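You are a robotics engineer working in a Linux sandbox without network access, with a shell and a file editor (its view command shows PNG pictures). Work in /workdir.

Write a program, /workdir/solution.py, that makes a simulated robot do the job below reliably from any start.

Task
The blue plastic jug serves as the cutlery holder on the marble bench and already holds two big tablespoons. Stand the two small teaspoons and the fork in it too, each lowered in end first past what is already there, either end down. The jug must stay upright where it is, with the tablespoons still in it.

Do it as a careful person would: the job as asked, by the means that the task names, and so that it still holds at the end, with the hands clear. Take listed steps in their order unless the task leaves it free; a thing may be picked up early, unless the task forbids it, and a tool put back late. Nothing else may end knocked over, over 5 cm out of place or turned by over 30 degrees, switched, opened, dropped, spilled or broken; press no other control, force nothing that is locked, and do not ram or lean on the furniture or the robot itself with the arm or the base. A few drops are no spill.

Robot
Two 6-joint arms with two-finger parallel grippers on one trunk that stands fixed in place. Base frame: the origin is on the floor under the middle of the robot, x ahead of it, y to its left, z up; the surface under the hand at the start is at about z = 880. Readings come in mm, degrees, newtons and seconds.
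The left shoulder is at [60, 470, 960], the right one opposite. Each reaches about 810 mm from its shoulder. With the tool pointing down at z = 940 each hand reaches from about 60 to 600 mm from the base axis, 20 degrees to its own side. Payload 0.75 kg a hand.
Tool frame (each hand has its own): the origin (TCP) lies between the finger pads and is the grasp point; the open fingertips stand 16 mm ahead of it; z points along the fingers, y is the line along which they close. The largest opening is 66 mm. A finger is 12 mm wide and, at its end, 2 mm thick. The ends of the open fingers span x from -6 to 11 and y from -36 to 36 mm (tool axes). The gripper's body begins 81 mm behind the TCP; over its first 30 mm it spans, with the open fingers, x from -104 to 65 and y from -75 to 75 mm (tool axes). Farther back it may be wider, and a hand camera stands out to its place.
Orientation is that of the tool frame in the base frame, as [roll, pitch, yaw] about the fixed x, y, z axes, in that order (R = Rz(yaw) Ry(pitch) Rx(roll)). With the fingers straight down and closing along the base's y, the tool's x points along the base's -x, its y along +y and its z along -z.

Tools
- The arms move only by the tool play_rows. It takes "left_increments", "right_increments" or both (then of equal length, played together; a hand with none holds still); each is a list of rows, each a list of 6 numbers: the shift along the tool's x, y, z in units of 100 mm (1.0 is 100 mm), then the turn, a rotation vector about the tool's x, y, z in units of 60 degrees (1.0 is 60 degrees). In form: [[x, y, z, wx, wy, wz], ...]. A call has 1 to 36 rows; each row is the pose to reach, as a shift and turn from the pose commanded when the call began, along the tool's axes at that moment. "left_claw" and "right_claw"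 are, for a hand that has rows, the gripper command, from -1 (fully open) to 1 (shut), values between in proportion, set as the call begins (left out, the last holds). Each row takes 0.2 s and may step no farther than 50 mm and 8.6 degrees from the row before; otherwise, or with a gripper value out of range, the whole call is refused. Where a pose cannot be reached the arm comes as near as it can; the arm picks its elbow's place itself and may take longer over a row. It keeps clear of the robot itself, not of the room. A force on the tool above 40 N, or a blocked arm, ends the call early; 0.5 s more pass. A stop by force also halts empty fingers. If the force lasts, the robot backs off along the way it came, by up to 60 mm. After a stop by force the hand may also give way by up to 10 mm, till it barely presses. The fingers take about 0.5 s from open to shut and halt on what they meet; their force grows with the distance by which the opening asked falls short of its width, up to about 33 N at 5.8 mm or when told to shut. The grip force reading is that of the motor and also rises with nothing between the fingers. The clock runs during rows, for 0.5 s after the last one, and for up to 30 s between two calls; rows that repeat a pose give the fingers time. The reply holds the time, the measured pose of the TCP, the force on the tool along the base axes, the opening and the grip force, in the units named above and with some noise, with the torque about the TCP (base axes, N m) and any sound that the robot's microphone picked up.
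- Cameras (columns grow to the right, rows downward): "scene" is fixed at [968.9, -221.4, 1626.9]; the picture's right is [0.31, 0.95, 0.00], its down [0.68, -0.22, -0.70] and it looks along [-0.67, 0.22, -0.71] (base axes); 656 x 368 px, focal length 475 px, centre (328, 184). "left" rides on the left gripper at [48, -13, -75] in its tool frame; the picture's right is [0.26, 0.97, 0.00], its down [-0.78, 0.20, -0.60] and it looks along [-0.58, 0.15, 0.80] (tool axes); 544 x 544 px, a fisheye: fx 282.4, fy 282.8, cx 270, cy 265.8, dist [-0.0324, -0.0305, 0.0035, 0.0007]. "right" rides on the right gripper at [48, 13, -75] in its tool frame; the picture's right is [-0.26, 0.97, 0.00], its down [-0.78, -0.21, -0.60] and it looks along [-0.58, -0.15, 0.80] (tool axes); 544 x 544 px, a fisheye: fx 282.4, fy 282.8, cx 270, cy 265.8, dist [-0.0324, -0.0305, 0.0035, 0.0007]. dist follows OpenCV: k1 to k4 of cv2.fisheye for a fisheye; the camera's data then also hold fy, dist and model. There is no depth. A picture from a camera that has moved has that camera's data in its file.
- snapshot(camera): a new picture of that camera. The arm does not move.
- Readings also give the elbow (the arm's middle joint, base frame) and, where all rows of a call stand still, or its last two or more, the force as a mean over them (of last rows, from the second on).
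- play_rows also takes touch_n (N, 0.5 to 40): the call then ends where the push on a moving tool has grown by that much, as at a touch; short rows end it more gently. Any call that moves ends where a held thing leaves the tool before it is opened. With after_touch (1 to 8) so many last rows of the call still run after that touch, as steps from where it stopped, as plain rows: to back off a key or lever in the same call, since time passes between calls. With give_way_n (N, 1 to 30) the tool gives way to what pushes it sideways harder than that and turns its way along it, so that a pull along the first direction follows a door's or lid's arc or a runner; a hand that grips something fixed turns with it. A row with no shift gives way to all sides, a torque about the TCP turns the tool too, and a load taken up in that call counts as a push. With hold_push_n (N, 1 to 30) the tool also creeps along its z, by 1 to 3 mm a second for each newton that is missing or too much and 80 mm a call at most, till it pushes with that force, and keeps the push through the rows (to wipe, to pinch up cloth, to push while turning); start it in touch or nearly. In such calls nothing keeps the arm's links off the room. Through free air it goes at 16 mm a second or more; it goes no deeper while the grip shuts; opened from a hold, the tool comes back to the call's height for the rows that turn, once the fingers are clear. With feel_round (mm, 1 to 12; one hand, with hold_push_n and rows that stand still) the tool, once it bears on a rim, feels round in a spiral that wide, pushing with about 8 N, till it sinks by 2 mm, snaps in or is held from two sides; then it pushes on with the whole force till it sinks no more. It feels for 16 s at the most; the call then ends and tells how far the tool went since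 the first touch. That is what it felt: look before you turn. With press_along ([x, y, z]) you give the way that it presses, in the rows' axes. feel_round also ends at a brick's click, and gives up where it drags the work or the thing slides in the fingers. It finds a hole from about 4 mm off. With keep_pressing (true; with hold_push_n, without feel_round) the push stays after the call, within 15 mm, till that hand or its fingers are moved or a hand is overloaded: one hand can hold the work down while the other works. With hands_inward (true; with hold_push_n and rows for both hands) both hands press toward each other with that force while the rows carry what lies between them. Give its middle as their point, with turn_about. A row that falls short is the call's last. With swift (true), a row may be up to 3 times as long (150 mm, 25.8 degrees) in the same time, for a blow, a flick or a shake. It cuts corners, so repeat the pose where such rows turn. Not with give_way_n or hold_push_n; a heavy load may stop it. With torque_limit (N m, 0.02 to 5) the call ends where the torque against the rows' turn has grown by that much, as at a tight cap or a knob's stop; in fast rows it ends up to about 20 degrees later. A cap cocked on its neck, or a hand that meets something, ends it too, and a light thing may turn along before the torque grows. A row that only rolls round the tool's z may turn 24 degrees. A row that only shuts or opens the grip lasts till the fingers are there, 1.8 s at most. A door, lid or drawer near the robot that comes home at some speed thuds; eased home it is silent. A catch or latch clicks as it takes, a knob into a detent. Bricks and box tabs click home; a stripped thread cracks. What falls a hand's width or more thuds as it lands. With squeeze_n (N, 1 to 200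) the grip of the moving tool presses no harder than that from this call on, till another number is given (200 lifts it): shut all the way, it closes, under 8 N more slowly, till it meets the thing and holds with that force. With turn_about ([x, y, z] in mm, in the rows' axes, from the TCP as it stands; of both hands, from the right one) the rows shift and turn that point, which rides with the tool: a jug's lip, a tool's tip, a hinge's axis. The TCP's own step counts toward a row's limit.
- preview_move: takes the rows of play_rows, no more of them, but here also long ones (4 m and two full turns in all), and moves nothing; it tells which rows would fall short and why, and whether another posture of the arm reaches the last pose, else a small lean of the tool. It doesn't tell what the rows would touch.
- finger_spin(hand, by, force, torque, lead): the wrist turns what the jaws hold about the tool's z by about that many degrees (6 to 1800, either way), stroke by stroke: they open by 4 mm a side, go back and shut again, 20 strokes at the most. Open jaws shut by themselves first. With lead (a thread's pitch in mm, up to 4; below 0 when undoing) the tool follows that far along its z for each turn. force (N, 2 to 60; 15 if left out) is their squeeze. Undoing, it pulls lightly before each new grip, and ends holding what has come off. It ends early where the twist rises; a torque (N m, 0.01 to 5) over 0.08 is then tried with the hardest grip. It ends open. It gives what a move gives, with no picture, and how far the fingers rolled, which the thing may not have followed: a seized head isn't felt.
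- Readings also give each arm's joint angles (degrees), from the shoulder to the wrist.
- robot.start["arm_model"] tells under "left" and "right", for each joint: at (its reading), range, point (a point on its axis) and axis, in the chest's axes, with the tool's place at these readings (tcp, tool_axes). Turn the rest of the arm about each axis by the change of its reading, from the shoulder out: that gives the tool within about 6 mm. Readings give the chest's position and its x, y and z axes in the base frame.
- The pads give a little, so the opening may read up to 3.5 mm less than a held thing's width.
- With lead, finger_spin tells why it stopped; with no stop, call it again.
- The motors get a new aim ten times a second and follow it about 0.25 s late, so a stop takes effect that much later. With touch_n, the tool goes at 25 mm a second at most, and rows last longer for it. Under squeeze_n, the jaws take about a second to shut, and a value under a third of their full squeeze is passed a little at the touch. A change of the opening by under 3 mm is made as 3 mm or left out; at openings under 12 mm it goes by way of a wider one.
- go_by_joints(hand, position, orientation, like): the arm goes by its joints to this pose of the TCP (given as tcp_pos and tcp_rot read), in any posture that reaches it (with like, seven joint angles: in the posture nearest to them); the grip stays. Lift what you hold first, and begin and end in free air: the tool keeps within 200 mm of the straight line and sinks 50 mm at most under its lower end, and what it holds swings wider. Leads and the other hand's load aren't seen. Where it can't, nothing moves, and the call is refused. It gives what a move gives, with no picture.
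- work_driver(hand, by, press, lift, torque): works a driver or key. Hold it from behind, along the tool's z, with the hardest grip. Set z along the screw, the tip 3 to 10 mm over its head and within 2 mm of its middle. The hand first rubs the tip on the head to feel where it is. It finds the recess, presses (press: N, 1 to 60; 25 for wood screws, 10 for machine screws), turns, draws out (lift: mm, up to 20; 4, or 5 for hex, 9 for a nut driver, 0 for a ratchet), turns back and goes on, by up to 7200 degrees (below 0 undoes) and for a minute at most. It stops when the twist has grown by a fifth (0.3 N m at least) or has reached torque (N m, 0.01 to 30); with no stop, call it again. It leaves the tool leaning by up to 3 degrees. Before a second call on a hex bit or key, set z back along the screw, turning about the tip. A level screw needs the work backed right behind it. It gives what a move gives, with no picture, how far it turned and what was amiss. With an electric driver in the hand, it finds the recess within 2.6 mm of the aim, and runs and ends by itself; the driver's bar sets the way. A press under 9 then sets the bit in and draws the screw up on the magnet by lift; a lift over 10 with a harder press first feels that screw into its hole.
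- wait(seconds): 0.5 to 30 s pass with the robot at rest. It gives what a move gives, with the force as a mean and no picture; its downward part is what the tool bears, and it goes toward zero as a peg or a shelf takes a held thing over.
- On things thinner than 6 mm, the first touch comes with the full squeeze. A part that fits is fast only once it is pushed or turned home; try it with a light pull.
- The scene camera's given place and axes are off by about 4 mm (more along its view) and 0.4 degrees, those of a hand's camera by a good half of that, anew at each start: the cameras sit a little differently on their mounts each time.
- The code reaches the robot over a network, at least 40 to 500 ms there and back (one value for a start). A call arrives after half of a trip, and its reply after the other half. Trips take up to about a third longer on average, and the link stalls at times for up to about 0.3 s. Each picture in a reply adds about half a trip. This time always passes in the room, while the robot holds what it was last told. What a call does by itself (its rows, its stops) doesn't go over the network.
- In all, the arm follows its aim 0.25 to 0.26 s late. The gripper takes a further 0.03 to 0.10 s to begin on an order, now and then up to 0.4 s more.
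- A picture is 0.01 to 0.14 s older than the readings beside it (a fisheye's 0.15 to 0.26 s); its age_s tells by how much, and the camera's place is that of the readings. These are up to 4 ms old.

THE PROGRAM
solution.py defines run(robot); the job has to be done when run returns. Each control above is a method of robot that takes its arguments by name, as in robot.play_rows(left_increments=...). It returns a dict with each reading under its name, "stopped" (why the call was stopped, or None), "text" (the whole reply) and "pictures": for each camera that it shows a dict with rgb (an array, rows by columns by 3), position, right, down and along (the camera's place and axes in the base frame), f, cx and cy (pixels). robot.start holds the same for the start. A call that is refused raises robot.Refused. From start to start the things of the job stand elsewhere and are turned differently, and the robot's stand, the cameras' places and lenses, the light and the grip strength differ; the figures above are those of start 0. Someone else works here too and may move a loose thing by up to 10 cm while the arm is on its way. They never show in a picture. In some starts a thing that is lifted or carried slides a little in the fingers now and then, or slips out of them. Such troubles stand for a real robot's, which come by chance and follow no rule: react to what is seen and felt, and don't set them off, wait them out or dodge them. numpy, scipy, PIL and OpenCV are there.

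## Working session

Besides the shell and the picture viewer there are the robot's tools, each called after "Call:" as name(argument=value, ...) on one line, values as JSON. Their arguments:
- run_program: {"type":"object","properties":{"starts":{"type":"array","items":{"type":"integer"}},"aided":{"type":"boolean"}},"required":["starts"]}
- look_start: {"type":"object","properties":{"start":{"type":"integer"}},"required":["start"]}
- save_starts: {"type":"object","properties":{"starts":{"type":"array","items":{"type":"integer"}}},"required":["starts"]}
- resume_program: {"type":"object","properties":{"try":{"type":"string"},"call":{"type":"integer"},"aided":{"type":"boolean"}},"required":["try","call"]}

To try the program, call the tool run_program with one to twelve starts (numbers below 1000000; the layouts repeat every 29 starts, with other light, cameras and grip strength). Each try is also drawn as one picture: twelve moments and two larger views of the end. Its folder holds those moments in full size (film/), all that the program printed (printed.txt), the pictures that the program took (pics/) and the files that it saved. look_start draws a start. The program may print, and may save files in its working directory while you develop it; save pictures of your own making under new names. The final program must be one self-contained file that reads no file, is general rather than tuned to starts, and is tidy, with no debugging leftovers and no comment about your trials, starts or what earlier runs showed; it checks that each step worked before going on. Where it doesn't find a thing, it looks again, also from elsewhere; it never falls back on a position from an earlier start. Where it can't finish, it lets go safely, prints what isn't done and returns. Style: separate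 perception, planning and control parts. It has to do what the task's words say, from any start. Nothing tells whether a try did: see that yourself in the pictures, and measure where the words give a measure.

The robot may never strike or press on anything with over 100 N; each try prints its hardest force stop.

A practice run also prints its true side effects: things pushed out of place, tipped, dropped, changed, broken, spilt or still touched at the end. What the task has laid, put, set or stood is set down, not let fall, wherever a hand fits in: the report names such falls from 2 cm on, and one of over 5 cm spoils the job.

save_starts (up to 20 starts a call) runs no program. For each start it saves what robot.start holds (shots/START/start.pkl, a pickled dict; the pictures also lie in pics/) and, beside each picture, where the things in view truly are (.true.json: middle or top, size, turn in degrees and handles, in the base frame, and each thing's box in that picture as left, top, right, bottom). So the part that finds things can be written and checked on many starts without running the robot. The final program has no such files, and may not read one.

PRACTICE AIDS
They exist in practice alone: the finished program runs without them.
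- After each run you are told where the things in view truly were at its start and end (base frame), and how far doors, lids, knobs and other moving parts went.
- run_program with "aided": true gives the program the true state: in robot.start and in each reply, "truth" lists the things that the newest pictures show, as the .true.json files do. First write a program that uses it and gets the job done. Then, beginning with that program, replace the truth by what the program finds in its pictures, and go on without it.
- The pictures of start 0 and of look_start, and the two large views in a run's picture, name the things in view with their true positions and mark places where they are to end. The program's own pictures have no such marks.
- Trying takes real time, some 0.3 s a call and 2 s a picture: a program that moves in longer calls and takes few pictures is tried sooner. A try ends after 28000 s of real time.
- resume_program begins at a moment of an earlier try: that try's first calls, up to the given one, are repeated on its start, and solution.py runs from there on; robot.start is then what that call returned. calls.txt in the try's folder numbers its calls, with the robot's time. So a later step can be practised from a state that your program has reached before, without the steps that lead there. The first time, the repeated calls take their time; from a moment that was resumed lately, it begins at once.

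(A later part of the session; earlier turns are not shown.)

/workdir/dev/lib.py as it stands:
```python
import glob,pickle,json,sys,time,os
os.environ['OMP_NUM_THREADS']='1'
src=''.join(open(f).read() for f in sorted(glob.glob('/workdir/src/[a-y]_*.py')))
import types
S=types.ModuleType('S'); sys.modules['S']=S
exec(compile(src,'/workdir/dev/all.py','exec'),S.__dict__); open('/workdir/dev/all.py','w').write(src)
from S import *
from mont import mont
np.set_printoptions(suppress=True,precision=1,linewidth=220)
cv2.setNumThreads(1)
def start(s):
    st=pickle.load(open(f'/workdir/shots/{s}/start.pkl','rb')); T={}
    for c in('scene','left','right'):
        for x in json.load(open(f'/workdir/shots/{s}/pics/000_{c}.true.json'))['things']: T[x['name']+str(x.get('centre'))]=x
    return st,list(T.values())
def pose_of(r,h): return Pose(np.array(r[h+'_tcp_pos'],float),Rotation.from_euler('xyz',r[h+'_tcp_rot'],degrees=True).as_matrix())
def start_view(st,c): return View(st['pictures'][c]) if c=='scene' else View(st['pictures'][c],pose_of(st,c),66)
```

```bash
cd /workdir; cat src/f_arm.py src/g_route.py
```

```text
# ----------------------------------------------------------------------------------------------
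# Planning
# ----------------------------------------------------------------------------------------------

FULL_OPENING = 66.0
GRASP_OPENING = 36.0
ROLLED_OPENING = 16.0
RELEASE_OPENING = 22.0
END_GRIPS = {"teaspoon": 19.0, "fork": 68.0}
LOOK_HEIGHTS = (100.0, 45.0)
CAMERA_FROM_TIP = np.array([44.0, 0.0, -91.0])
ENTRY_HEIGHT = 150.0
CHECKED_HEIGHTS = (2.0, 15.0, 30.0, 50.0, 75.0, 110.0, ENTRY_HEIGHT)
DRIFT_HEIGHT = 45.0
DESCENT_STOPS = (ENTRY_HEIGHT, 110.0, 75.0, DRIFT_HEIGHT, 26.0)
LAST_LEAN = 3.0
MIN_WRIST_BEND = 8.0
STRETCHED_ELBOW = 56.0
FINGERTIP_BALLS = 16

# How a piece may stand when it is let go: its foot's distance from the jug's axis, how far the foot drifts
# inward on the last stretch down, its lean toward the wall, and a cost.  A teaspoon with its foot near the
# wall would slide along it; the drift takes the foot round the tablespoons' bowls to nearer the middle.
STANCES = {"teaspoon": [(14, 0, 12, 0.6), (18, 0, 11.5, 0.0), (19, 5, 9, 0.2), (21, 0, 10.5, 0.5), (21, 4, 8.5, 0.6),
                        (21, 8, 7, 0.8), (24, 6, 6.5, 3.0)],
           "fork": [(13, 0, 11.5, 0.3), (17, 0, 10, 0.0), (22, 0, 8, 0.2), (26, 0, 7, 0.5), (22, 0, 6, 1.2)]}

# Weight, wanted gap and needed gap for the fingertips, the rest of the hand and the piece.
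WALL_MARGINS = ((4, 8, 1), (4, 14, 2), (4, 8, 1))
CUTLERY_MARGINS = ((2, 5, -3), (4, 14, -2), (8, 7, -7))


class Kinematics:
    """One arm's geometry.  Joint vectors leave out the idle third reading and may be stacks."""

    def __init__(self, start, hand):
        model = start["arm_model"][hand]
        points = np.array([*model["point"], model["tcp"]]) + start["chest position"]
        self.shoulder = points[1]
        self.sense = np.sign(model["axis"][0][2])
        self.limits = np.delete(np.array(model["range"], float), 2, axis=0)
        self.limits[4, 0] = MIN_WRIST_BEND
        links = np.diff(points[[1, 3, 5, -1]], axis=0)
        self.lengths = np.linalg.norm(links, axis=1)
        upper_arm = rot_z(-self.sense * model["at"][0]) @ links[0]
        self.crook = np.degrees(np.arctan2(upper_arm[0], upper_arm[2])) - model["at"][1]

    def chain(self, joints):
        """Elbow, wrist and the tool's pose."""
        q = np.moveaxis(joints, -1, 0)
        base = rot_z(self.sense * q[0])
        forearm = base @ rot_y(q[1] + q[2])
        axes = forearm @ rot_z(self.sense * q[3]) @ rot_y(q[4]) @ rot_z(self.sense * q[5])
        elbow = self.shoulder + (base @ rot_y(q[1] + self.crook))[..., 2] * self.lengths[0]
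        wrist = elbow + forearm[..., 2] * self.lengths[1]
        return elbow, wrist, Pose(wrist + axes[..., 2] * self.lengths[2], axes)

    def pose(self, joints):
        return self.chain(joints)[2]

    def solve(self, pose):
        """Joints for a pose with the elbow up and the wrist bent forward; NaN where out of reach."""
        upper, fore, hand = self.lengths
        wrist = pose.position - pose.axes[..., 2] * hand - self.shoulder
        cosine = (np.sum(wrist ** 2, axis=-1) - upper ** 2 - fore ** 2) / (2 * upper * fore)
        elbow = np.arccos(np.where(np.abs(cosine) <= 1, cosine, np.nan))
        pitch = (np.arctan2(np.hypot(wrist[..., 0], wrist[..., 1]), wrist[..., 2])
                 - np.arctan2(fore * np.sin(elbow), upper + fore * cosine))
        base, pitch, elbow = heading_of(wrist), np.degrees(pitch), np.degrees(elbow)
        rest = transposed(rot_z(base) @ rot_y(pitch + elbow)) @ pose.axes
        return np.stack([self.sense * base, pitch - self.crook, elbow + self.crook,
                         self.sense * heading_of(rest[..., 2]),
                         np.degrees(np.arccos(np.clip(rest[..., 2, 2], -1, 1))),
                         self.sense * heading_of(rest[..., 2, :] * [-1, 1, 1])], -1)

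    def slack(self, joints):
        """Degrees to the nearest joint limit, the stretched elbow or the straight wrist."""
        room = np.minimum(joints - self.limits[:, 0], self.limits[:, 1] - joints).min(axis=-1)
        return np.nan_to_num(np.minimum(room, joints[..., 2] - self.crook - 8.0), nan=-180.0)

    def line(self, start, goal, step):
        """Joints along the straight way between two poses."""
        swing = turn_vector(goal.axes @ start.axes.T)
        count = max(np.linalg.norm(goal.position - start.position) / step, np.linalg.norm(swing) / 4.0)
        share = np.linspace(0, 1, int(count) + 2)[1:, None]
        return self.solve(Pose(start.position + share * (goal.position - start.position),
                               turn(share * swing) @ start.axes))


def box_balls(low, high, radius):
    """Balls (centre, radius) that fill a box."""
    spans = [np.linspace(a + radius, b - radius, int(np.ceil((b - a) / (1.8 * radius) - 0.15)))
             for a, b in zip(low, high)]
    centres = np.column_stack(combinations(*spans))
    return np.c_[centres, np.full(len(centres), radius * 1.15)]


@lru_cache
def gripper_balls(camera_side, opening):
    """The gripper as balls in tool axes, the fingertips first."""
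    balls = []
    for z, side in product((14, 8, 1, -7, -16, -26, -37, -49, -62, -72), (-1, 1)):
        edges = finger_corners(np.array([z]), opening, side).reshape(2, 2, 3)
        radius = max(abs(edges[0, 1, 1] - edges[0, 0, 1]) / 2, 2.0)
        balls.extend(np.c_[edges.mean(axis=1) + [[radius, 0, 0], [-radius, 0, 0]], [1.15 * radius] * 2])
    return np.concatenate([balls, box_balls((-24, -75, -111), (24, 75, -81), 14),
                           box_balls((-110, -21, -143), (-56, 21, -97), 12),
                           box_balls((-60, -21, -115), (-24, 21, -86), 10),
                           box_balls((28, 13 * camera_side - 11, -112), (65, 13 * camera_side + 11, -75), 9),
                           [(0, 0, -130, 42), (-40, 0, -135, 28), (0, 0, -165, 42), (0, 0, -200, 48)]])


@dataclass
class Hold:
    """A piece in the fingers: its handle's end and its axes, the first toward the head, in tool axes."""
    grasp: "Grasp"
    end: np.ndarray
    axes: np.ndarray

    @property
    def shape(self):
        return self.grasp.shape

    def at(self, from_handle_end):
        return self.end + np.asarray(from_handle_end, float)[..., None] * self.axes[:, 0]

    @property
    def foot(self):
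        """The end that goes into the jug first."""
        return self.at(self.shape.solid_length)

    def pivoted(self, pitch, yaw=0.0):
        """The hold once the piece has turned about the pinch."""
        pinch, swing = self.at(self.grasp.from_end), rot_y(pitch) @ rot_x(yaw)
        return Hold(self.grasp, pinch + swing @ (self.end - pinch), swing @ self.axes)

    def place(self, pose, piece_points):
        return pose.place(self.end + piece_points @ self.axes.T)

    def balls(self):
        """The piece as small balls round its outline."""
        outline = self.shape.points[::4] + [self.shape.length / 2, 0, 0]
        outline[:, 0] = np.minimum(outline[:, 0], self.shape.solid_length - 3)
        outline[:, 1] -= np.clip(outline[:, 1], -3, 3)
        return np.c_[self.end + outline @ self.axes.T, np.full(len(outline), 3.0)]


@dataclass
class Body:
    """An arm with its gripper at some opening and perhaps a piece in it."""
    kinematics: Kinematics
    camera: np.ndarray
    opening: float = FULL_OPENING
    hold: Hold = None

    def balls(self, joints):
        """Centres and radii of the balls that make up the hand, what it holds and the forearm."""
        elbow, wrist, pose = self.kinematics.chain(joints)
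        hand = gripper_balls(np.sign(self.camera[1]), round(self.opening))
        if self.hold is not None:
            hand = np.r_[hand, self.hold.balls()]
        forearm = wrist[..., None, :] + np.linspace(0, 1, 6)[:, None] * (elbow - wrist)[..., None, :]
        return np.concatenate([pose.place(hand[:, :3]), forearm], axis=-2), np.r_[hand[:, 3], [45.0] * 6]

    def gaps(self, joints, distance):
        """Each ball's gap to the things that a distance function describes."""
        centres, radii = self.balls(np.nan_to_num(joints))
        return distance(centres) - radii

    def clearance(self, joints, distance):
        return self.gaps(joints, distance).min(axis=-1)


def joint_path(kinematics, corners, step):
    """Joint vectors along straight legs in joint space, `step` mm or a few degrees apart."""
    path = []
    for start, goal in zip(corners, corners[1:]):
        trace = kinematics.pose(np.linspace(start, goal, 33))
        shift = np.linalg.norm(np.diff(trace.position, axis=0), axis=1).max()
        swing = np.linalg.norm(turn_vector(trace.axes[1:] @ transposed(trace.axes[:-1])), axis=1).max()
        count = 32 * max(shift / step, swing / 5.0, np.abs(goal - start).max() / 32 / 7.0)
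        path.extend(np.linspace(start, goal, int(count) + 2)[1:] if count > 0.01 else [])
    return np.array(path or [corners[-1]])


def within_row_limits(kinematics, path):
    """The path from its second posture on, with steps that are too long for one row divided up."""
    poses = kinematics.pose(path)
    shift = np.linalg.norm(np.diff(poses.position, axis=0), axis=1)
    swing = np.linalg.norm(turn_vector(poses.axes[1:] @ transposed(poses.axes[:-1])), axis=1)
    parts = np.maximum(shift / 42.0, swing / 7.5).astype(int) + 1
    return np.concatenate([np.linspace(a, b, count + 1)[1:] for a, b, count in zip(path, path[1:], parts)])


def carrying_cost(body, room, joints):
    """What it costs to hold a piece high, or where it could bounce off the bench if it slipped."""
    if body.hold is None:
        return 0.0
    load = body.kinematics.pose(joints).place(body.hold.at([body.hold.shape.length / 2]))[..., 0, :]
    height = load[..., 2] - BENCH_Z
    return np.nan_to_num(height / 250 + (np.maximum(45 + 0.3 * height - room.to_front_edge(load), 0) / 40) ** 2)


def plan_route(body, room, start, goal):
    """Corners of a clear way between two postures that keeps a load over the bench, or None."""
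    kinematics = body.kinematics

    def raised(joints):
        pose = kinematics.pose(joints)
        options = np.r_[kinematics.solve(pose.shifted(np.outer([50, 110, 180], UP))),
                        joints - np.outer([12, 26], [0, 1, 0, 0, 0, 0])]
        return [joints, *options[kinematics.slack(options) > 1]]

    def leg(a, b):
        joints = np.linspace(a, b, int(np.abs(b - a).max() / 3) + 3)
        pose = kinematics.pose(joints)
        gap = body.clearance(joints, room.distance)
        trouble = (np.maximum(45 - gap, 0) / 8) ** 2 + stretch_cost(joints) + carrying_cost(body, room, joints)
        length = np.linalg.norm(np.diff(pose.position, axis=0), axis=1).sum() + np.abs(b - a).max()
        return np.array([length * (1 + trouble.mean()), gap.min()])

    least = min(15.0, *(body.clearance(np.array([start, goal]), room.distance) - 4))
    firsts, lasts = [(a, leg(start, a)) for a in raised(start)], [(b, leg(b, goal)) for b in raised(goal)]
    routes = []
    for (a, first), (b, last) in product(firsts, lasts):
        costs, gaps = np.transpose([first, leg(a, b), last])
        if gaps.min() >= least:
            routes.append((costs.sum(), [start, a, b, goal]))
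    return min(routes, key=lambda route: route[0])[1] if routes else None


def full_costs(costs, check):
    """Costs with the part that `check` works out, for the options that may turn out best; the rest are endless."""
    order = np.argsort(costs)
    order = order[np.isfinite(costs[order])]
    total = np.full(len(costs), np.inf)
    for first in range(0, len(order), 100):
        batch = order[first:first + 100]
        if costs[batch[0]] > total.min():
            break
        total[batch] = costs[batch] + check(batch)
    return total


def cheapest(costs, check):
    """Cost and index of the best option, or None; `check` gives the part that is dear to work out."""
    total = full_costs(costs, check)
    return (total.min(), total.argmin()) if np.isfinite(total).any() else None


def forbid(condition):
    return np.where(condition, np.inf, 0.0)


def largest_step(joints):
    """For each of a stack of joint paths, the most that a joint turns in one step."""
    return np.abs(np.diff(joints, axis=1)).max(axis=(1, 2))


def shortfall(value, wanted, needed):
    """Cost that is 0 from the wanted value on, grows to 1 at the needed one and is endless below."""
    return (np.maximum(wanted - value, 0) / (wanted - needed)) ** 2 + forbid(~(value >= needed))


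def stretch_cost(joints):
    """What it costs to straighten the elbow; there the joints' friction reads as a large force."""
    return np.maximum((STRETCHED_ELBOW - np.nan_to_num(joints[..., 2])) / 14, 0) ** 3


def plan_look(body, room, start, target, eyes, eye_costs, aim_angles, travel_cost=1 / 150):
    """Cost and joints of the best posture to view a target from one of the given camera places.

    The aim angle is how far from the tool's z, toward the fingers, the target is to show.  With a
    piece in the fingers it is also to show off to the side, where the piece does not hide it.
    """
    eye, heading, aim = combinations(range(len(eyes)), np.arange(0, 360, 15), aim_angles)
    eye = eye.astype(int)
    sight = (target - eyes) / np.linalg.norm(target - eyes, axis=1, keepdims=True)
    tilt = np.cross(-UP, sight)
    tilt *= np.degrees(1 / np.sinc(np.arccos(np.clip(-sight[:, 2:], -1, 1)) / np.pi))
    aside = 0.0 if body.hold is None else 15.0 * np.sign(body.camera[1])
    axes = turn(tilt)[eye] @ leaning_tool(heading, 0.0) @ rot_x(aside) @ rot_y(aim)
    joints = body.kinematics.solve(Pose.putting(body.camera, eyes[eye], axes))
    costs = (np.asarray(eye_costs)[eye] + shortfall(body.kinematics.slack(joints), 20, 4) + stretch_cost(joints)
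             + carrying_cost(body, room, joints) + np.nan_to_num(np.abs(joints - start).max(axis=1)) * travel_cost)
    best = cheapest(costs, lambda batch: 2 * shortfall(body.clearance(joints[batch], room.distance), 45, 18))
    return best and (best[0], joints[best[1]])
```

```bash
cd /workdir; cat src/h_grasp.py src/m_control.py
```

```text
def plan_bench_look(body, room, start, target, slant=0.0):
    """A look down on a place of the bench, from about `slant` to one side, that the jug does not hide."""
    side, out, height = combinations(np.arange(0, 360, 45), (60, 120, 170), (235, 280))
    eyes = target + np.r_[[235 * UP, 280 * UP], toward(side) * out[:, None] + np.outer(height, UP)]
    costs = ((level_distance(eyes, target) - slant) / 120) ** 2 + (eyes[:, 2] - BENCH_Z - 235) / 150
    if room.jug is not None:
        rays = target + np.linspace(0.1, 0.8, 15)[:, None, None] * (eyes - target)
        costs += 3 * shortfall(room.jug.distance(rays).min(axis=0), 50, -5)
    return plan_look(body, room, start, target, eyes, costs, (8.0, 18.0))


def plan_jug_look(body, room, start, sideways_cost, travel_cost=1 / 150):
    """A look into the jug; the cost given is that of a camera 70 mm off its axis."""
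    side, out, height = combinations(np.arange(0, 360, 30), (15, 45, 75, 110, 150), (180, 210, 240, 275))
    eyes = room.jug.rim + toward(side) * out[:, None] + np.outer(height, UP)
    costs = sideways_cost * (out / 70) ** 2 + (height - 180) / 250
    return plan_look(body, room, start, room.jug.rim, eyes, costs, (5.0,), travel_cost)


@dataclass(frozen=True)
class Grasp:
    """A pinch by the edges, so far from the handle's end, with the tool leaning along the piece.

    To spare the arm some reach the tool may come rolled about the piece.  Little of that is left at
    the bench, where the higher finger would pass over the thin handle.
    """
    shape: Shape
    from_end: float
    lean: float
    spin: float = 0.0
    roll: float = 0.0

    def pose(self, centre, heading, height=0.0, back=0.0):
        """The tool's pose for a piece that lies there, with the fingertips on the bench or so far up and back."""
        tip = np.array([4.0 + np.clip(0.4 * self.lean, -7, 7), 0.0, 16.0])
        roll = self.roll * np.interp(height, [0, LOOK_HEIGHTS[0]], [0.25, 1])
        frame = rot_z(heading) @ rot_x(roll) @ rot_z(self.spin)
        at = centre + (self.from_end - self.shape.length / 2) * toward(heading) - PIECE_Z * UP
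        return Pose.putting(tip, at + frame @ [-back, 0.0, height], frame @ leaning_tool(0.0, self.lean))

    def look_pose(self, centre, heading, height):
        """A pose on the way there, set back so that the camera sees the piece's near end too."""
        tail = self.shape.length - self.from_end if self.spin else self.from_end
        camera = leaning_tool(0.0, self.lean) @ CAMERA_FROM_TIP
        back = tail + 15 + camera[0] + (height + camera[2]) * np.tan(np.radians(self.lean - 15))
        return self.pose(centre, heading, height, max(back, 0.0))

    def hold(self):
        pose = self.pose(np.array([self.shape.length / 2, 0.0, 0.0]), 0.0)
        return Hold(self, -pose.position @ pose.axes, pose.axes.T)


def end_grasps(shape):
    """Grasps on the wide part of the handle that leave the head sticking out ahead of the fingers."""
    return [Grasp(shape, END_GRIPS[shape.name], lean) for lean in (48.0, 43.0, 37.0)]


def middle_grasps(shape):
    """Grasps for moving a piece about on the bench, each with a cost for being askew."""
    options = product((0.38, 0.5), (0, 15, -15, 30, -30, 42), (0, 180), (0, 16, -16, 30, -30))
    return [((lean / 35) ** 2 + (roll / 13) ** 2, Grasp(shape, share * shape.length, lean, spin, roll))
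            for share, lean, spin, roll in options]


def grasp_costs(body, room, grasp, centres, headings, besides):
    """For pieces lying at the given places: the cost of reach, and a function for that of clearance."""
    pose = grasp.pose(centres, headings)
    way = [pose.shifted(-10 * UP), pose.shifted(45 * UP),
           *(grasp.look_pose(centres, headings, height) for height in LOOK_HEIGHTS[::-1])]
    joints = np.stack([body.kinematics.solve(stop) for stop in way], 1)
    costs = (shortfall(body.kinematics.slack(joints).min(axis=1), 16, 4) + stretch_cost(joints).max(axis=1)
             + shortfall(room.to_front_edge(pose.position), 30, 8)
             + forbid(~(largest_step(joints) < 45)))
    empty = replace(body, opening=GRASP_OPENING, hold=None)

    def clearance_costs(batch):
        low = body.kinematics.solve(pose[batch])
        stops = np.concatenate([low[:, None], joints[batch, 1:]], 1)
        return (3 * shortfall(empty.clearance(stops, room.jug.distance).min(axis=1), 30, 5)
                + 4 * shortfall(empty.clearance(stops, room.clutter_distance).min(axis=1), 25, -20)
                + 2 * shortfall(empty.clearance(low, partial(room.pieces_distance, besides=besides)), 15, 0))

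    return costs, clearance_costs


def grasp_cost(body, room, grasp, piece):
    best = cheapest(*grasp_costs(body, room, grasp, piece.centre[None], np.array([piece.heading]), piece))
    return best[0] if best else np.inf


def free_spots(room, shape, besides):
    """Centres, headings and costs of places where a piece could be laid down."""
    x, y, headings = combinations(*(np.arange(low, high, 30) for low, high in zip(*WORK_AREA)),
                                  np.arange(0, 360, 15))
    centres = np.c_[x, y, np.full(len(x), BENCH_Z + PIECE_Z)]
    spines = centres[:, None] + np.linspace(-0.5, 0.5, 5)[:, None] * shape.length * toward(headings)[:, None]
    gaps = np.min([room.things_distance(spines), room.pieces_distance(spines, besides),
                   room.to_front_edge(spines)], axis=(0, 2))
    costs = shortfall(gaps, 70, 35) + forbid(room.grid.read(room.votes, spines).min(axis=1) < 0.3)
    if room.jug is not None:
        costs += forbid(level_distance(centres, room.jug.foot) < JUG_HANDLE_REACH)
    free = np.isfinite(costs)
    return centres[free], headings[free], costs[free]


def plan_spot(room, piece, laying, taking, spent):
    """Cost and place of the best free spot near a piece, for the (body, grasp) pairs that lay and take it.

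    It must differ from the spent spots, and should stay in reach if the piece lands a little farther off.
    """
    centres, headings, costs = free_spots(room, piece.shape, piece)
    if not len(costs):
        return None
    costs = costs + level_distance(centres, piece.centre) / 300 + np.abs(wrap(headings - piece.heading)) / 360
    for spot in spent:
        costs += forbid((level_distance(centres, spot.centre) < 40) & (np.abs(wrap(headings - spot.heading)) < 20))
    parts = [grasp_costs(body, room, grasp, centres, headings, piece) for body, grasp in (laying, taking)]
    body, grasp = taking
    farther = centres + 20 * toward(heading_of(centres - body.kinematics.shoulder))
    costs += np.minimum(grasp_costs(body, room, grasp, farther, headings, piece)[0], 4.0)
    best = cheapest(costs + 2 * sum(reach for reach, _ in parts),
                    lambda batch: sum(check(batch) for _, check in parts))
    return best and (best[0], Piece(piece.shape, centres[best[1]], headings[best[1]]))


def way_out(pose):
    """The two poses by which open fingers leave a piece that stands in the jug."""
    back = pose.shifted(-25 * pose.axes[..., 2])
    return back, back.shifted(50 * UP)


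@dataclass
class Placing:
    """How a held piece goes into the jug; the fields may be stacks.

    Its foot comes down to a place over the jug's foot, on a slope at the last.  The tool ends with the
    given axes; higher up it is swung from them, which spares the arm some reach.
    """
    foot: np.ndarray
    slope: np.ndarray
    axes: np.ndarray
    swing: np.ndarray
    side: float
    cost: float

    def __getitem__(self, index):
        return Placing(*(field[index] for field in vars(self).values()))

    def pose(self, hold, jug_foot, above):
        above = np.asarray(above, float)[..., None]
        foot = jug_foot + self.foot + above * UP + np.minimum(above, DRIFT_HEIGHT) * self.slope
        swing = np.interp(above, [50, ENTRY_HEIGHT], [0, 1]) * self.swing
        return Pose.putting(hold.foot, foot, turn(swing) @ self.axes)

    def joints(self, body, rim, above, twist=np.zeros(3)):
        """Joints for these heights, making up for as much of the tool's twist as the arm can."""
        pose = self.pose(body.hold, rim - JUG_HEIGHT * UP, above)
        ways = [body.kinematics.solve(pose.untwisted(share * twist)) for share in (1.0, 0.5, 0.0)]
        return max(ways, key=lambda joints: min(body.kinematics.slack(joints).min(), 0.0))

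    def resting(self, shape, side):
        """Points along the piece once its top has tipped against the wall on that side."""
        rise = min(shape.solid_length, JUG_HEIGHT)
        run = (JUG_RIM_RADIUS - 5) * toward(side) - self.foot * [1, 1, 0] + rise * UP
        along = np.linspace(0, shape.solid_length, 60)[:, None] * run / np.linalg.norm(run)
        return np.concatenate([self.foot + along[:count] + across * toward(side + 90)
                               for across, count in ((0, 60), (-9, 16), (9, 16))])


def placing_options(kinematics, jug, hold):
    """Placings that the arm can reach, each with the swing that suits it best, and their costs so far."""
    stances = np.array(STANCES[hold.shape.name])
    side, stance, spin = combinations(np.arange(0, 360, 10), range(len(stances)), (-40, -25, -12, 0, 12, 25, 40))
    radius, drift, lean, costs = stances[stance.astype(int)].T
    outward = toward(side)
    axes = turn(toward(side + 90) * lean[:, None]) @ rot_z(side + spin + 180) @ rot_y(90) @ hold.axes.T
    costs = costs + (spin / 45) ** 2 + jug.side_costs(side)
    options = Placing(outward * radius[:, None] + JUG_FLOOR * UP, outward * drift[:, None] / DRIFT_HEIGHT, axes,
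                      np.zeros_like(outward), side, costs)
    options = options[np.isfinite(costs)]
    options = options[kinematics.slack(kinematics.solve(options.pose(hold, jug.foot, 0))) > 0]
    back, around = combinations((0, 16, 30), (-30, 0, 30))
    swings = np.outer(back, toward(heading_of(jug.foot - kinematics.shoulder) - 90)) + np.outer(around, UP)
    costs = []
    for swing in swings:
        swung = replace(options, swing=swing)
        joints = np.stack([kinematics.solve(swung.pose(hold, jug.foot, above)) for above in CHECKED_HEIGHTS], 1)
        costs.append(shortfall(kinematics.slack(joints).min(axis=1), 14, 3) + forbid(~(largest_step(joints) < 35))
                     + stretch_cost(joints).max(axis=1) + np.sum((swing / [40, 40, 60]) ** 2))
    no_way_out = kinematics.slack(kinematics.solve(way_out(options.pose(hold, jug.foot, 0))[1])) < 0
    return replace(options, swing=swings[np.argmin(costs, axis=0)], cost=options.cost + np.min(costs, 0) + no_way_out)


def plan_placing(body, room, hold):
    """The best way to lower the piece, leaning so that its top will tip to a free wall; None if there is none."""
    jug, options = room.jug, placing_options(body.kinematics, room.jug, hold)
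    empty, piece = replace(body, opening=RELEASE_OPENING, hold=None), hold.balls()

    def clearance_costs(batch):
        poses = [options[batch].pose(hold, jug.foot, above) for above in CHECKED_HEIGHTS[:-1]]
        joints = np.stack([body.kinematics.solve(pose) for pose in (*poses, way_out(poses[0])[0])], 1)
        hand, radii = empty.balls(joints)
        load = np.stack([pose.place(piece[:, :3]) for pose in poses], 1)
        total = 4 * shortfall(empty.clearance(joints[:, 0], room.clutter_distance), 20, -20)
        for distance, margins in ((jug.wall_distance, WALL_MARGINS), (jug.cutlery_distance, CUTLERY_MARGINS)):
            gaps = (distance(hand) - radii).min(axis=1)
            parts = gaps[:, :FINGERTIP_BALLS], gaps[:, FINGERTIP_BALLS:], distance(load).min(axis=1) - piece[:, 3]
            for part, (weight, wanted, needed) in zip(parts, margins):
                total += weight * shortfall(part.min(axis=1), wanted, needed)
        return total

    costs = full_costs(options.cost, clearance_costs)
    found = np.isfinite(costs)
    if not found.any():
        return None
    options = replace(options, cost=costs)[found]
    leaving_room = 0.0
    if hold.shape is TEASPOON and not jug.added:
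        leaving_room = np.min(options.cost + 1.5 * crowding(options.side - options.side[:, None]), axis=1)
    return options[np.argmin(options.cost + leaving_room)]


@dataclass
class Move:
    """What to do next with a piece: take it this way, and lay it on a spot or, with none, put it in the jug."""
    cost: float
    hand: str
    grasp: Grasp
    spot: Piece = None


def approach(hand, grasp):
    """What grasps have in common if they see a piece from much the same side."""
    return hand, grasp.from_end, grasp.spin


def plan_move(bodies, room, piece, spent, failures):
    """The best move for a piece, or None, given the spots tried for it and a count of failed approaches."""

    def taking_cost(hand, grasp):
        return grasp_cost(bodies[hand], room, grasp, piece) + 2.0 * failures[approach(hand, grasp)] ** 2

    restaging_cost = 3.0 * (1 + len(spent))
    placings = {(hand, grasp): plan_placing(body, room, grasp.hold())
                for hand, body in bodies.items() for grasp in end_grasps(piece.shape)}
    placings = {key: placing.cost for key, placing in placings.items() if placing}
    moves = [Move(cost + taking_cost(*key), *key) for key, cost in placings.items()]
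    if placings and min(move.cost for move in moves) > min(placings.values()) + restaging_cost:
        finals = {approach(*key): key for key in sorted(placings, key=placings.get, reverse=True)}
        for hand, body in bodies.items():
            takes = [(cost + taking_cost(hand, grasp), grasp) for cost, grasp in middle_grasps(piece.shape)]
            takes = [take for take in sorted(takes, key=lambda take: take[0])[:5] if np.isfinite(take[0])]
            for (cost, grasp), final in product(takes, finals.values()):
                if spot := plan_spot(room, piece, (body, grasp), (bodies[final[0]], final[1]), [piece, *spent]):
                    moves.append(Move(cost + spot[0] + placings[final] + restaging_cost, hand, grasp, spot[1]))
    return min((move for move in moves if np.isfinite(move.cost)), key=lambda move: move.cost, default=None)


# ----------------------------------------------------------------------------------------------
# Control
# ----------------------------------------------------------------------------------------------

JOINT_GRAIN = 0.12
NARROWEST_HANDLE = 2.5
WIDEST_HANDLE = 13.0
MAX_RESUMES = 5


class Setback(Exception):
    """A step did not work; the job can go on from a fresh look."""


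class ForceStop(Setback):
    """The arm was stopped because it read too great a force."""


class Arm:
    """Moves one arm along joint paths, aiming ahead of each joint by the lag that its friction causes."""

    def __init__(self, robot, hand):
        self.robot, self.hand, self.reading = robot, hand, robot.start
        self.kinematics = Kinematics(robot.start, hand)
        camera = (robot.start["pictures"][hand]["position"] - self.pose.position) @ self.pose.axes
        self.body = Body(self.kinematics, camera)
        self.rest_joints = self.kinematics.solve(Pose(self.kinematics.shoulder + [230, 0, 200], leaning_tool(0, 0)))
        self.aim = self.joints
        self.lag = np.outer([-1, 1], [0.3, 0.95, 0.6, 0.3, 0.35, 0.3])

    @property
    def pose(self):
        axes = Rotation.from_euler("xyz", self.reading[self.hand + "_tcp_rot"], degrees=True).as_matrix()
        return Pose(np.array(self.reading[self.hand + "_tcp_pos"], float), axes)

    @property
    def joints(self):
        return np.delete(np.array(self.reading[self.hand + "_joint angles"], float), 2)

    @property
    def width(self):
        return self.reading[self.hand + "_gripper_width"]

    def look(self):
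        return View(self.robot.snapshot(camera=self.hand)["pictures"][self.hand], self.pose, self.width)

    def reset_aim(self):
        """Make the commanded pose known again by commanding the one that the arm has."""
        self.aim = self.joints
        pose = self.kinematics.pose(self.aim)
        try:
            self.reading = self.robot.go_by_joints(
                hand=self.hand, position=pose.position.tolist(),
                orientation=Rotation.from_matrix(pose.axes).as_euler("xyz", degrees=True).tolist(),
                like=list(self.reading[self.hand + "_joint angles"]))
        except self.robot.Refused:
            self.aim = self.joints

    def rear_up(self):
        """Lift the hand from wherever it starts by leaning the whole arm back."""
        self.follow(joint_path(self.kinematics, [self.joints, self.joints - [0, 12, 0, 0, 0, 0]], 30.0), free=False)
        self.reset_aim()

    def follow(self, path, free=True):
        """Play a joint path; in free air, what is left of the error corrects the lag."""
        start, stretch, aims = self.joints, np.zeros(6), []
        ahead = self.aim - start
        for joints, step in zip(path, np.diff(np.vstack([start, path]), axis=0)):
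            stretch = np.where(step * stretch < 0, step, stretch + step)
            ahead = np.where(np.abs(stretch) > JOINT_GRAIN, np.where(stretch > 0, self.lag[1], self.lag[0]), ahead)
            aims.append(joints + ahead)
        self._play(np.array(aims + aims[-1:]))
        fell_short = (path[-1] - self.joints) * stretch > 0
        went_one_way = np.isclose(stretch, path[-1] - start) & (np.abs(self.joints - start) > JOINT_GRAIN)
        telling = (np.abs(stretch) > 1.5) | (np.abs(stretch) > JOINT_GRAIN) & (fell_short | went_one_way)
        for joint in np.flatnonzero(telling & free):
            self.lag[int(stretch[joint] > 0), joint] = np.clip((self.aim - self.joints)[joint], -2.5, 2.5)

    def _play(self, aims):
        """Command these postures in turn.  A stretched arm that its own friction has stopped carries on."""
        if not (self.kinematics.slack(aims) > -MIN_WRIST_BEND + 1).all():
            raise Setback(f"the {self.hand} arm cannot reach that far")
        for _ in range(MAX_RESUMES):
            try:
                return self._play_as_rows(aims)
            except ForceStop:
                if self.joints[2] > STRETCHED_ELBOW:
                    raise
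                aims = aims[np.abs(aims - self.joints).max(axis=1).argmin():]
        return self._play_as_rows(aims)

    def _play_as_rows(self, aims):
        aims = within_row_limits(self.kinematics, np.vstack([self.aim, aims]))
        while len(aims):
            start, poses = self.kinematics.pose(self.aim), self.kinematics.pose(aims[:36])
            swings = turn_vector(start.axes.T @ poses.axes)
            count = np.argmax(np.r_[np.linalg.norm(swings, axis=1), 180] > 120)
            rows = np.c_[(poses.position - start.position) @ start.axes / 100, swings / 60][:count]
            self.aim, aims = aims[count - 1], aims[count:]
            self._send(rows.tolist())

    def _send(self, rows, **more):
        try:
            self.reading = self.robot.play_rows(**{self.hand + "_increments": rows}, **more)
            trouble = self.reading["stopped"] or next((key for key in self.reading if "out of reach" in key), None)
        except self.robot.Refused as refusal:
            trouble = str(refusal)
        if trouble:
            self.reset_aim()
            if "left the tool" in trouble:
                self.body.hold = None
            raise (ForceStop if "force" in trouble else Setback)(f"the {self.hand} arm stopped: {trouble}")

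    def go(self, goal, room):
        corners = plan_route(self.body, room, self.joints, goal)
        if corners is None:
            raise Setback(f"there is no clear way for the {self.hand} arm")
        self.follow(joint_path(self.kinematics, corners, 32.0 if self.body.hold is None else 24.0))

    def slide(self, pose, step=12.0, free=True):
        """Move the tool straight to a pose."""
        self.follow(self.kinematics.line(self.kinematics.pose(self.joints), pose, step), free)

    def come_down(self, pose):
        """Bring the tool to just above a pose, with every joint already sliding the way that leads down."""
        self.slide(pose.shifted(32 * UP), 8.0)
        for height in (22.0, 14.0):
            if self.pose.position[2] > pose.position[2] + height + 2.0:
                self.slide(pose.shifted(height * UP), 8.0)

    def touch_down(self, pose, give=14.0, push=7.0, up=UP):
        """Lower the tool step by step until something holds it back, then take most of the push off.

        The joints stick and slip, so only a lag beyond those that the tool has lately made up counts,
        and only once the upward force reads as much as `push`.
        """
        def height():
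            return self.pose.position[2] - pose.position[2]

        def aim_at(goal):
            self._play(np.array([self.kinematics.solve(pose.shifted(goal * up)) + lead] * 2))

        lead = self.aim - self.kinematics.solve(pose.shifted(height() * up))
        lag, free_lag = 0.0, 4.5
        for goal in np.arange(height() - 2.0, -give, -2.0):
            try:
                aim_at(goal)
            except ForceStop:
                return
            earlier, lag = lag, height() - goal
            if lag < earlier + 0.8:
                free_lag = max(free_lag - 1.2, earlier, lag)
            elif lag > free_lag + 3.3 and self.reading[self.hand + "_ft_force"][2] > push:
                aim_at(goal + lag - free_lag - 1.0)
                return

    def follow_within_reach(self, path):
        if count := np.argmin(np.r_[self.kinematics.slack(path) > -2, False]):
            self.follow(path[:count], free=False)

    def lean_over(self, side):
        """Lean a held piece that stands on its foot a little farther toward a side."""
        pose, foot = self.kinematics.pose(self.joints), self.body.hold.foot
        leaning = Pose.putting(foot, pose.place(foot[None])[0], turn(LAST_LEAN * toward(side + 90)) @ pose.axes)
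        self.follow_within_reach(self.kinematics.line(pose, leaning, 2.0))

    def withdraw(self):
        """Draw the open fingers back along themselves, then up as far as the arm reaches."""
        back, up = way_out(self.pose)
        line = self.kinematics.line
        self.follow_within_reach(np.r_[line(self.pose, back, 7.0), line(back, up, 10.0)])

    def grip(self, opening, rows=4):
        self._send([[0.0] * 6] * rows, **{self.hand + "_claw": 1 - 2 * opening / FULL_OPENING})
        self.body.opening = opening or self.width

    def pinch(self, hold):
        self.grip(0.0, rows=6)
        self.body.hold = hold

    def let_go(self, opening=RELEASE_OPENING):
        self.grip(opening, rows=5)
        self.body.hold = None

    def holds(self):
        """Whether the fingers are shut on something as wide as a handle."""
        return self.body.hold is not None and NARROWEST_HANDLE < self.width < WIDEST_HANDLE

    def check_hold(self):
        if not self.holds():
            raise Setback(f"the {self.hand} hand holds no handle")
```

```bash
cd /workdir; ls runs | tail -12; ls runs/037_start131 runs/037_start131/pics | head -80; cat runs/037_start131/printed.txt | tail; cat dev/t_stem3.py | head -40; cat dev/dbg.py
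```

```text
036_start114
036_start116
037_start116
037_start120
037_start125
037_start127
037_start130
037_start131
037_start139
037_start141
037_start145
037_start146
runs/037_start131:
calls.txt
film
film.png
log.pkl
pics
printed.txt
solution.py
steps.pkl
trace.txt

runs/037_start131/pics:
000_left.json
000_left.png
000_right.json
000_right.png
000_scene.json
000_scene.png
009_scene.json
009_scene.png
012_left.json
012_left.png
014_left.json
014_left.png
018_left.json
018_left.png
021_left.json
021_left.png
041_left.json
041_left.png
065_left.json
065_left.png
068_left.json
068_left.png
071_left.json
071_left.png
074_left.json
074_left.png
077_left.json
077_left.png
082_right.json
082_right.png
085_right.json
085_right.png
089_left.json
089_left.png
091_left.json
091_left.png
094_left.json
094_left.png
096_left.json
096_left.png
100_right.json
100_right.png
103_right.json
103_right.png
105_right.json
105_right.png
108_right.json
108_right.png
110_right.json
110_right.png
114_left.json
114_left.png
116_left.json
116_left.png
119_left.json
119_left.png
121_left.json
121_left.png
126_right.json
126_right.png
130_right.json
130_right.png
132_right.json
132_right.png
148_right.json
148_right.png
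170_right.json
170_right.png
A fork stands in the jug.
A teaspoon stands in the jug.
Not seen to stand in the jug: 1 teaspoon.
from lib import *
def pic_view(f):
    d=json.load(open(f[:-4]+'.json')); d['rgb']=cv2.imread(f)[...,::-1]
    s=1 if 'right' in f[-10:] else -1
    C=np.array([[-0.26*s,0.97,0],[-0.78,-0.205*s,-0.60],[-0.58,-0.15*s,0.80]]); u,_,vt=np.linalg.svd(C); C=u@vt
    A=np.array([d['right'],d['down'],d['along']]).T@C
    return View(d,Pose(np.array(d['position'])-A@[48,13*s,-75],A),66)
def runs(m):
    if not m.any(): return '-'
    if m.all(): return 'all'
    a=SECTORS[m&~np.roll(m,1)]; b=SECTORS[m&~np.roll(m,-1)]
    if b[0]<a[0]: b=np.roll(b,-1)
    return ' '.join(f'{x:.0f}-{y:.0f}' for x,y in zip(a,b))
if __name__=='__main__':
  for run,J,ns in (('035_start114',(358,15),(12,137,249,344)),('035_start116',(529,99),(11,78,151,259))):
    for n in ns:
        f=glob.glob(f'/workdir/runs/{run}/pics/{n:03d}_*.png')[0]; v=pic_view(f); rim=fit_rim(v,np.r_[J,1010.],120)
        print(run,n,rim.centre,'stems',runs(stem_sectors(v,rim)),'| handle',runs(handle_sectors(v,rim)),'| occ',runs(occupied_sectors(v,rim)))


# ---- development wrappers (never part of the final file) ----
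import pickle, time, traceback
np.set_printoptions(suppress=True, precision=1, linewidth=220)
_L=[]; _F=open('trace.txt','w'); _T={'truth':None,'t':0}
def _p(*a):
    print(f"[{_T['t']:5.0f}]",*a,file=_F,flush=True)
class _Robot:
    def __init__(s,r): s.r=r; s.start=r.start; s.Refused=r.Refused; s.n=0
    def __getattr__(s,k):
        def f(**kw):
            o=getattr(s.r,k)(**kw); s.n+=1; _T['t']=o.get('time_s',_T['t'])
            if o.get('truth') is not None: _T['truth']=o['truth']
            x=[(a,o[a]) for a in o if 'sound' in a or 'heard' in a or 'micro' in a]
            if x or o.get('stopped'): _p('  call',s.n,k,'STOP',str(o.get('stopped'))[:90],x)
            if k=='snapshot':
                c=kw['camera']; a=_J.arms.get(c)
                _L.append(dict(n=s.n,cam=c,pic=o['pictures'][c],pose=(a.pose.position,a.pose.axes) if a else None,width=a.width if a else None,q=a.joints if a else None,truth=o.get('truth'),tag=traceback.extract_stack()[-3].name))
            return o
        return f
def _near(p):
    T=[t for t in _T['truth'] or [] if t['name'] in('teaspoon','fork')]
    return min(T,key=lambda t:np.linalg.norm(np.array(t['centre'])-p),default=None)
def _wrap(owner,name,show):
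    g=globals(); f=g[name] if owner is None else getattr(owner,name)
    def w(*a,**k):
        t=time.process_time(); r=f(*a,**k); m=show(r,*a,**k)
        if m is not None: _p(name,m,f'({time.process_time()-t:.1f}s)' if time.process_time()-t>2 else '')
        return r
    if owner is None: g[name]=w
    else: setattr(owner,name,w)
_ps=lambda p:f'{p.shape.name[0]}({p.centre[0]:.0f},{p.centre[1]:.0f},{wrap(p.heading):.0f}){p.score:.2f}'
_wrap(None,'find_pieces',lambda r,*a:f'#{len(_L)-1} '+' '.join(map(_ps,r[:4])))
_wrap(None,'track_piece',lambda r,*a:('mid ' if len(a)>3 else '')+f'#{len(_L)-1} {r[0]:.2f} {r[1] and r[1].state}')
_wrap(None,'fit_rim',lambda r,v,near,reach:f'#{len(_L)-1} {r and (r.centre,r.centre-near,r.twist)}')
_wrap(None,'plan_move',lambda r,*a,**k:r and f'{r.hand} c{r.cost:.1f} from{r.grasp.from_end:.0f} lean{r.grasp.lean} spin{r.grasp.spin} roll{r.grasp.roll} '+(_ps(r.spot) if r.spot else ''))
_wrap(Jug,'set_sectors',lambda r,s,a,b:None if a.all() else f'stems {SECTORS[a].astype(int).tolist()[::2]} handle {SECTORS[b]}')
def _held(arm,tag):
    h=arm.body.hold
    if _T['truth'] is None or h is None: return
    if traceback.extract_stack()[-3].name=='lay_down': return
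    if traceback.extract_stack()[-3].name=='lower_into_jug' and arm.pose.place(h.foot[None])[0,2]-884>16: return
    _J.robot.snapshot(camera=arm.hand); _L[-1]['tag']=tag; _L[-1]['grasp']=(h.shape.name,h.grasp.from_end,h.grasp.lean,h.grasp.spin,h.grasp.roll)
    c=arm.pose.place(h.at([h.shape.solid_length/2]))[0]; d=arm.pose.axes@h.axes[:,0]; t=_near(c)
    A=arm.pose.axes@h.axes; J=[x['top'] for x in _T['truth'] if x['name']=='jug']
    _p(f'   held #{len(_L)-1} w',arm.width,'model',c,'true-model',t and np.array(t['centre'])-c,t and f"dyaw{wrap(t['yaw']-heading_of(-A[:,1])):.0f} dtilt{t['tilt']-np.degrees(np.arccos(A[2,2])):.0f} {t['foot_top_z']}",'jug',J and J[0][:2])
def _grip(r,arm,opening,rows=4):
    return f'{arm.hand} {opening} -> {arm.width} F{arm.reading[arm.hand+"_gripper_force"]} at {arm.pose.position} {arm.reading[arm.hand+"_ft_force"]} q{arm.joints.round()}' if rows>4 else None
_wrap(Arm,'grip',_grip)
_wrap(None,'new_side',lambda r,*a:f'{r}')
_td=Arm.touch_down; _pl=Arm._play; _S=[]; _R=[]
def _play(arm,aims):
    _pl(arm,aims); r=arm.reading; h=arm.hand
    _R.append(dict(t=_T['t'],who=[f.name for f in traceback.extract_stack()[-7:-1]],aim=arm.aim.copy(),q=arm.joints,p=arm.pose.position,F=r[h+'_ft_force'],T=r[h+'_wrist_torque'],h=h,lag=arm.lag.copy(),pa=arm.kinematics.pose(arm.aim).position))
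    _S.append((arm.pose.position.copy(),arm.reading[arm.hand+'_ft_force'][2]))
Arm._play=_play
def _touch(arm,pose,**k):
    _S[:]=[(arm.pose.position.copy(),arm.reading[arm.hand+'_ft_force'][2])]
    try: _td(arm,pose,**k)
    finally:
        z=np.array([p[2] for p,_ in _S])-pose.position[2]
        _p('touch_down err',arm.pose.position-pose.position,f'from {_S[0][0]-pose.position}')
        _p('  steps',' '.join(f'{a:.1f}' for a in -np.diff(z)),'| F',' '.join(f'{f:.0f}' for _,f in _S))
Arm.touch_down=_touch
_wrap(None,'find_pivot',lambda r,*a:f'#{len(_L)-1} {r}')
_oa=OutlineFit.add
def _add(s,view,im,*a):
    r=_oa(s,view,im,*a)
    if traceback.extract_stack()[-2].name=='lower_into_jug': _p(f'  rim #{len(_L)-1}',s.centre,s.twist,f'{np.nansum(r):.0f}/{np.isfinite(r).sum()}')
    return r
OutlineFit.add=_add
_ch=Arm.check_hold
def _check(arm): _held(arm,'check'); _ch(arm)
Arm.check_hold=_check
_rs=Placing.resting
def _rest(s,sh,side): _p('placed',s.foot,'side',side,'swing',s.swing,f'c{s.cost:.1f} drift{45*np.linalg.norm(s.slope):.0f}'); return _rs(s,sh,side)
Placing.resting=_rest
_print=print
def print(*a,**k):
    _print(*a,**k) if k else _print(str(a[0])[:110])
    if 'file' not in k: _p('PRINT',str(a[0])[:60])
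def run(robot):
    global _J
    _J=Job(_Robot(robot))
    try: _J.work()
    finally:
        _J.finish()
        _p('calls',_J.robot.n); pickle.dump(_L,open('log.pkl','wb')); pickle.dump(_R,open('steps.pkl','wb'))

def _injug():
    T=_T['truth'] or []; J=[x['top'] for x in T if x['name']=='jug']
    if not J: return
    for t in T:
        d=np.array(t.get('centre',[0,0,0]))-J[0]
        if t['name'] in('teaspoon','fork','tablespoon') and np.hypot(*d[:2])<110:
            _p('   in jug',t['name'],f"r{np.hypot(*d[:2]):.0f} side{heading_of(d)%360:.0f} z{t['centre'][2]:.0f} {t['foot_top_z']} tilt{t['tilt']}")
_wrap(Job,'look_into_jug',lambda r,s:_injug())

_wd=Arm.withdraw
def _tabs(arm,tag):
    if _T['truth'] is None: return
    _J.robot.snapshot(camera=arm.hand); _L[-1]['tag']=tag
    _p('   tabs',tag,f'#{len(_L)-1}',[(t['name'][:3],[round(x) for x in t.get('centre') or t.get('top')]) for t in _T['truth'] if t['name'] in('tablespoon','jug')])
def _withdraw(arm): _tabs(arm,'opened'); _wd(arm); _tabs(arm,'withdrawn')
Arm.withdraw=_withdraw
```

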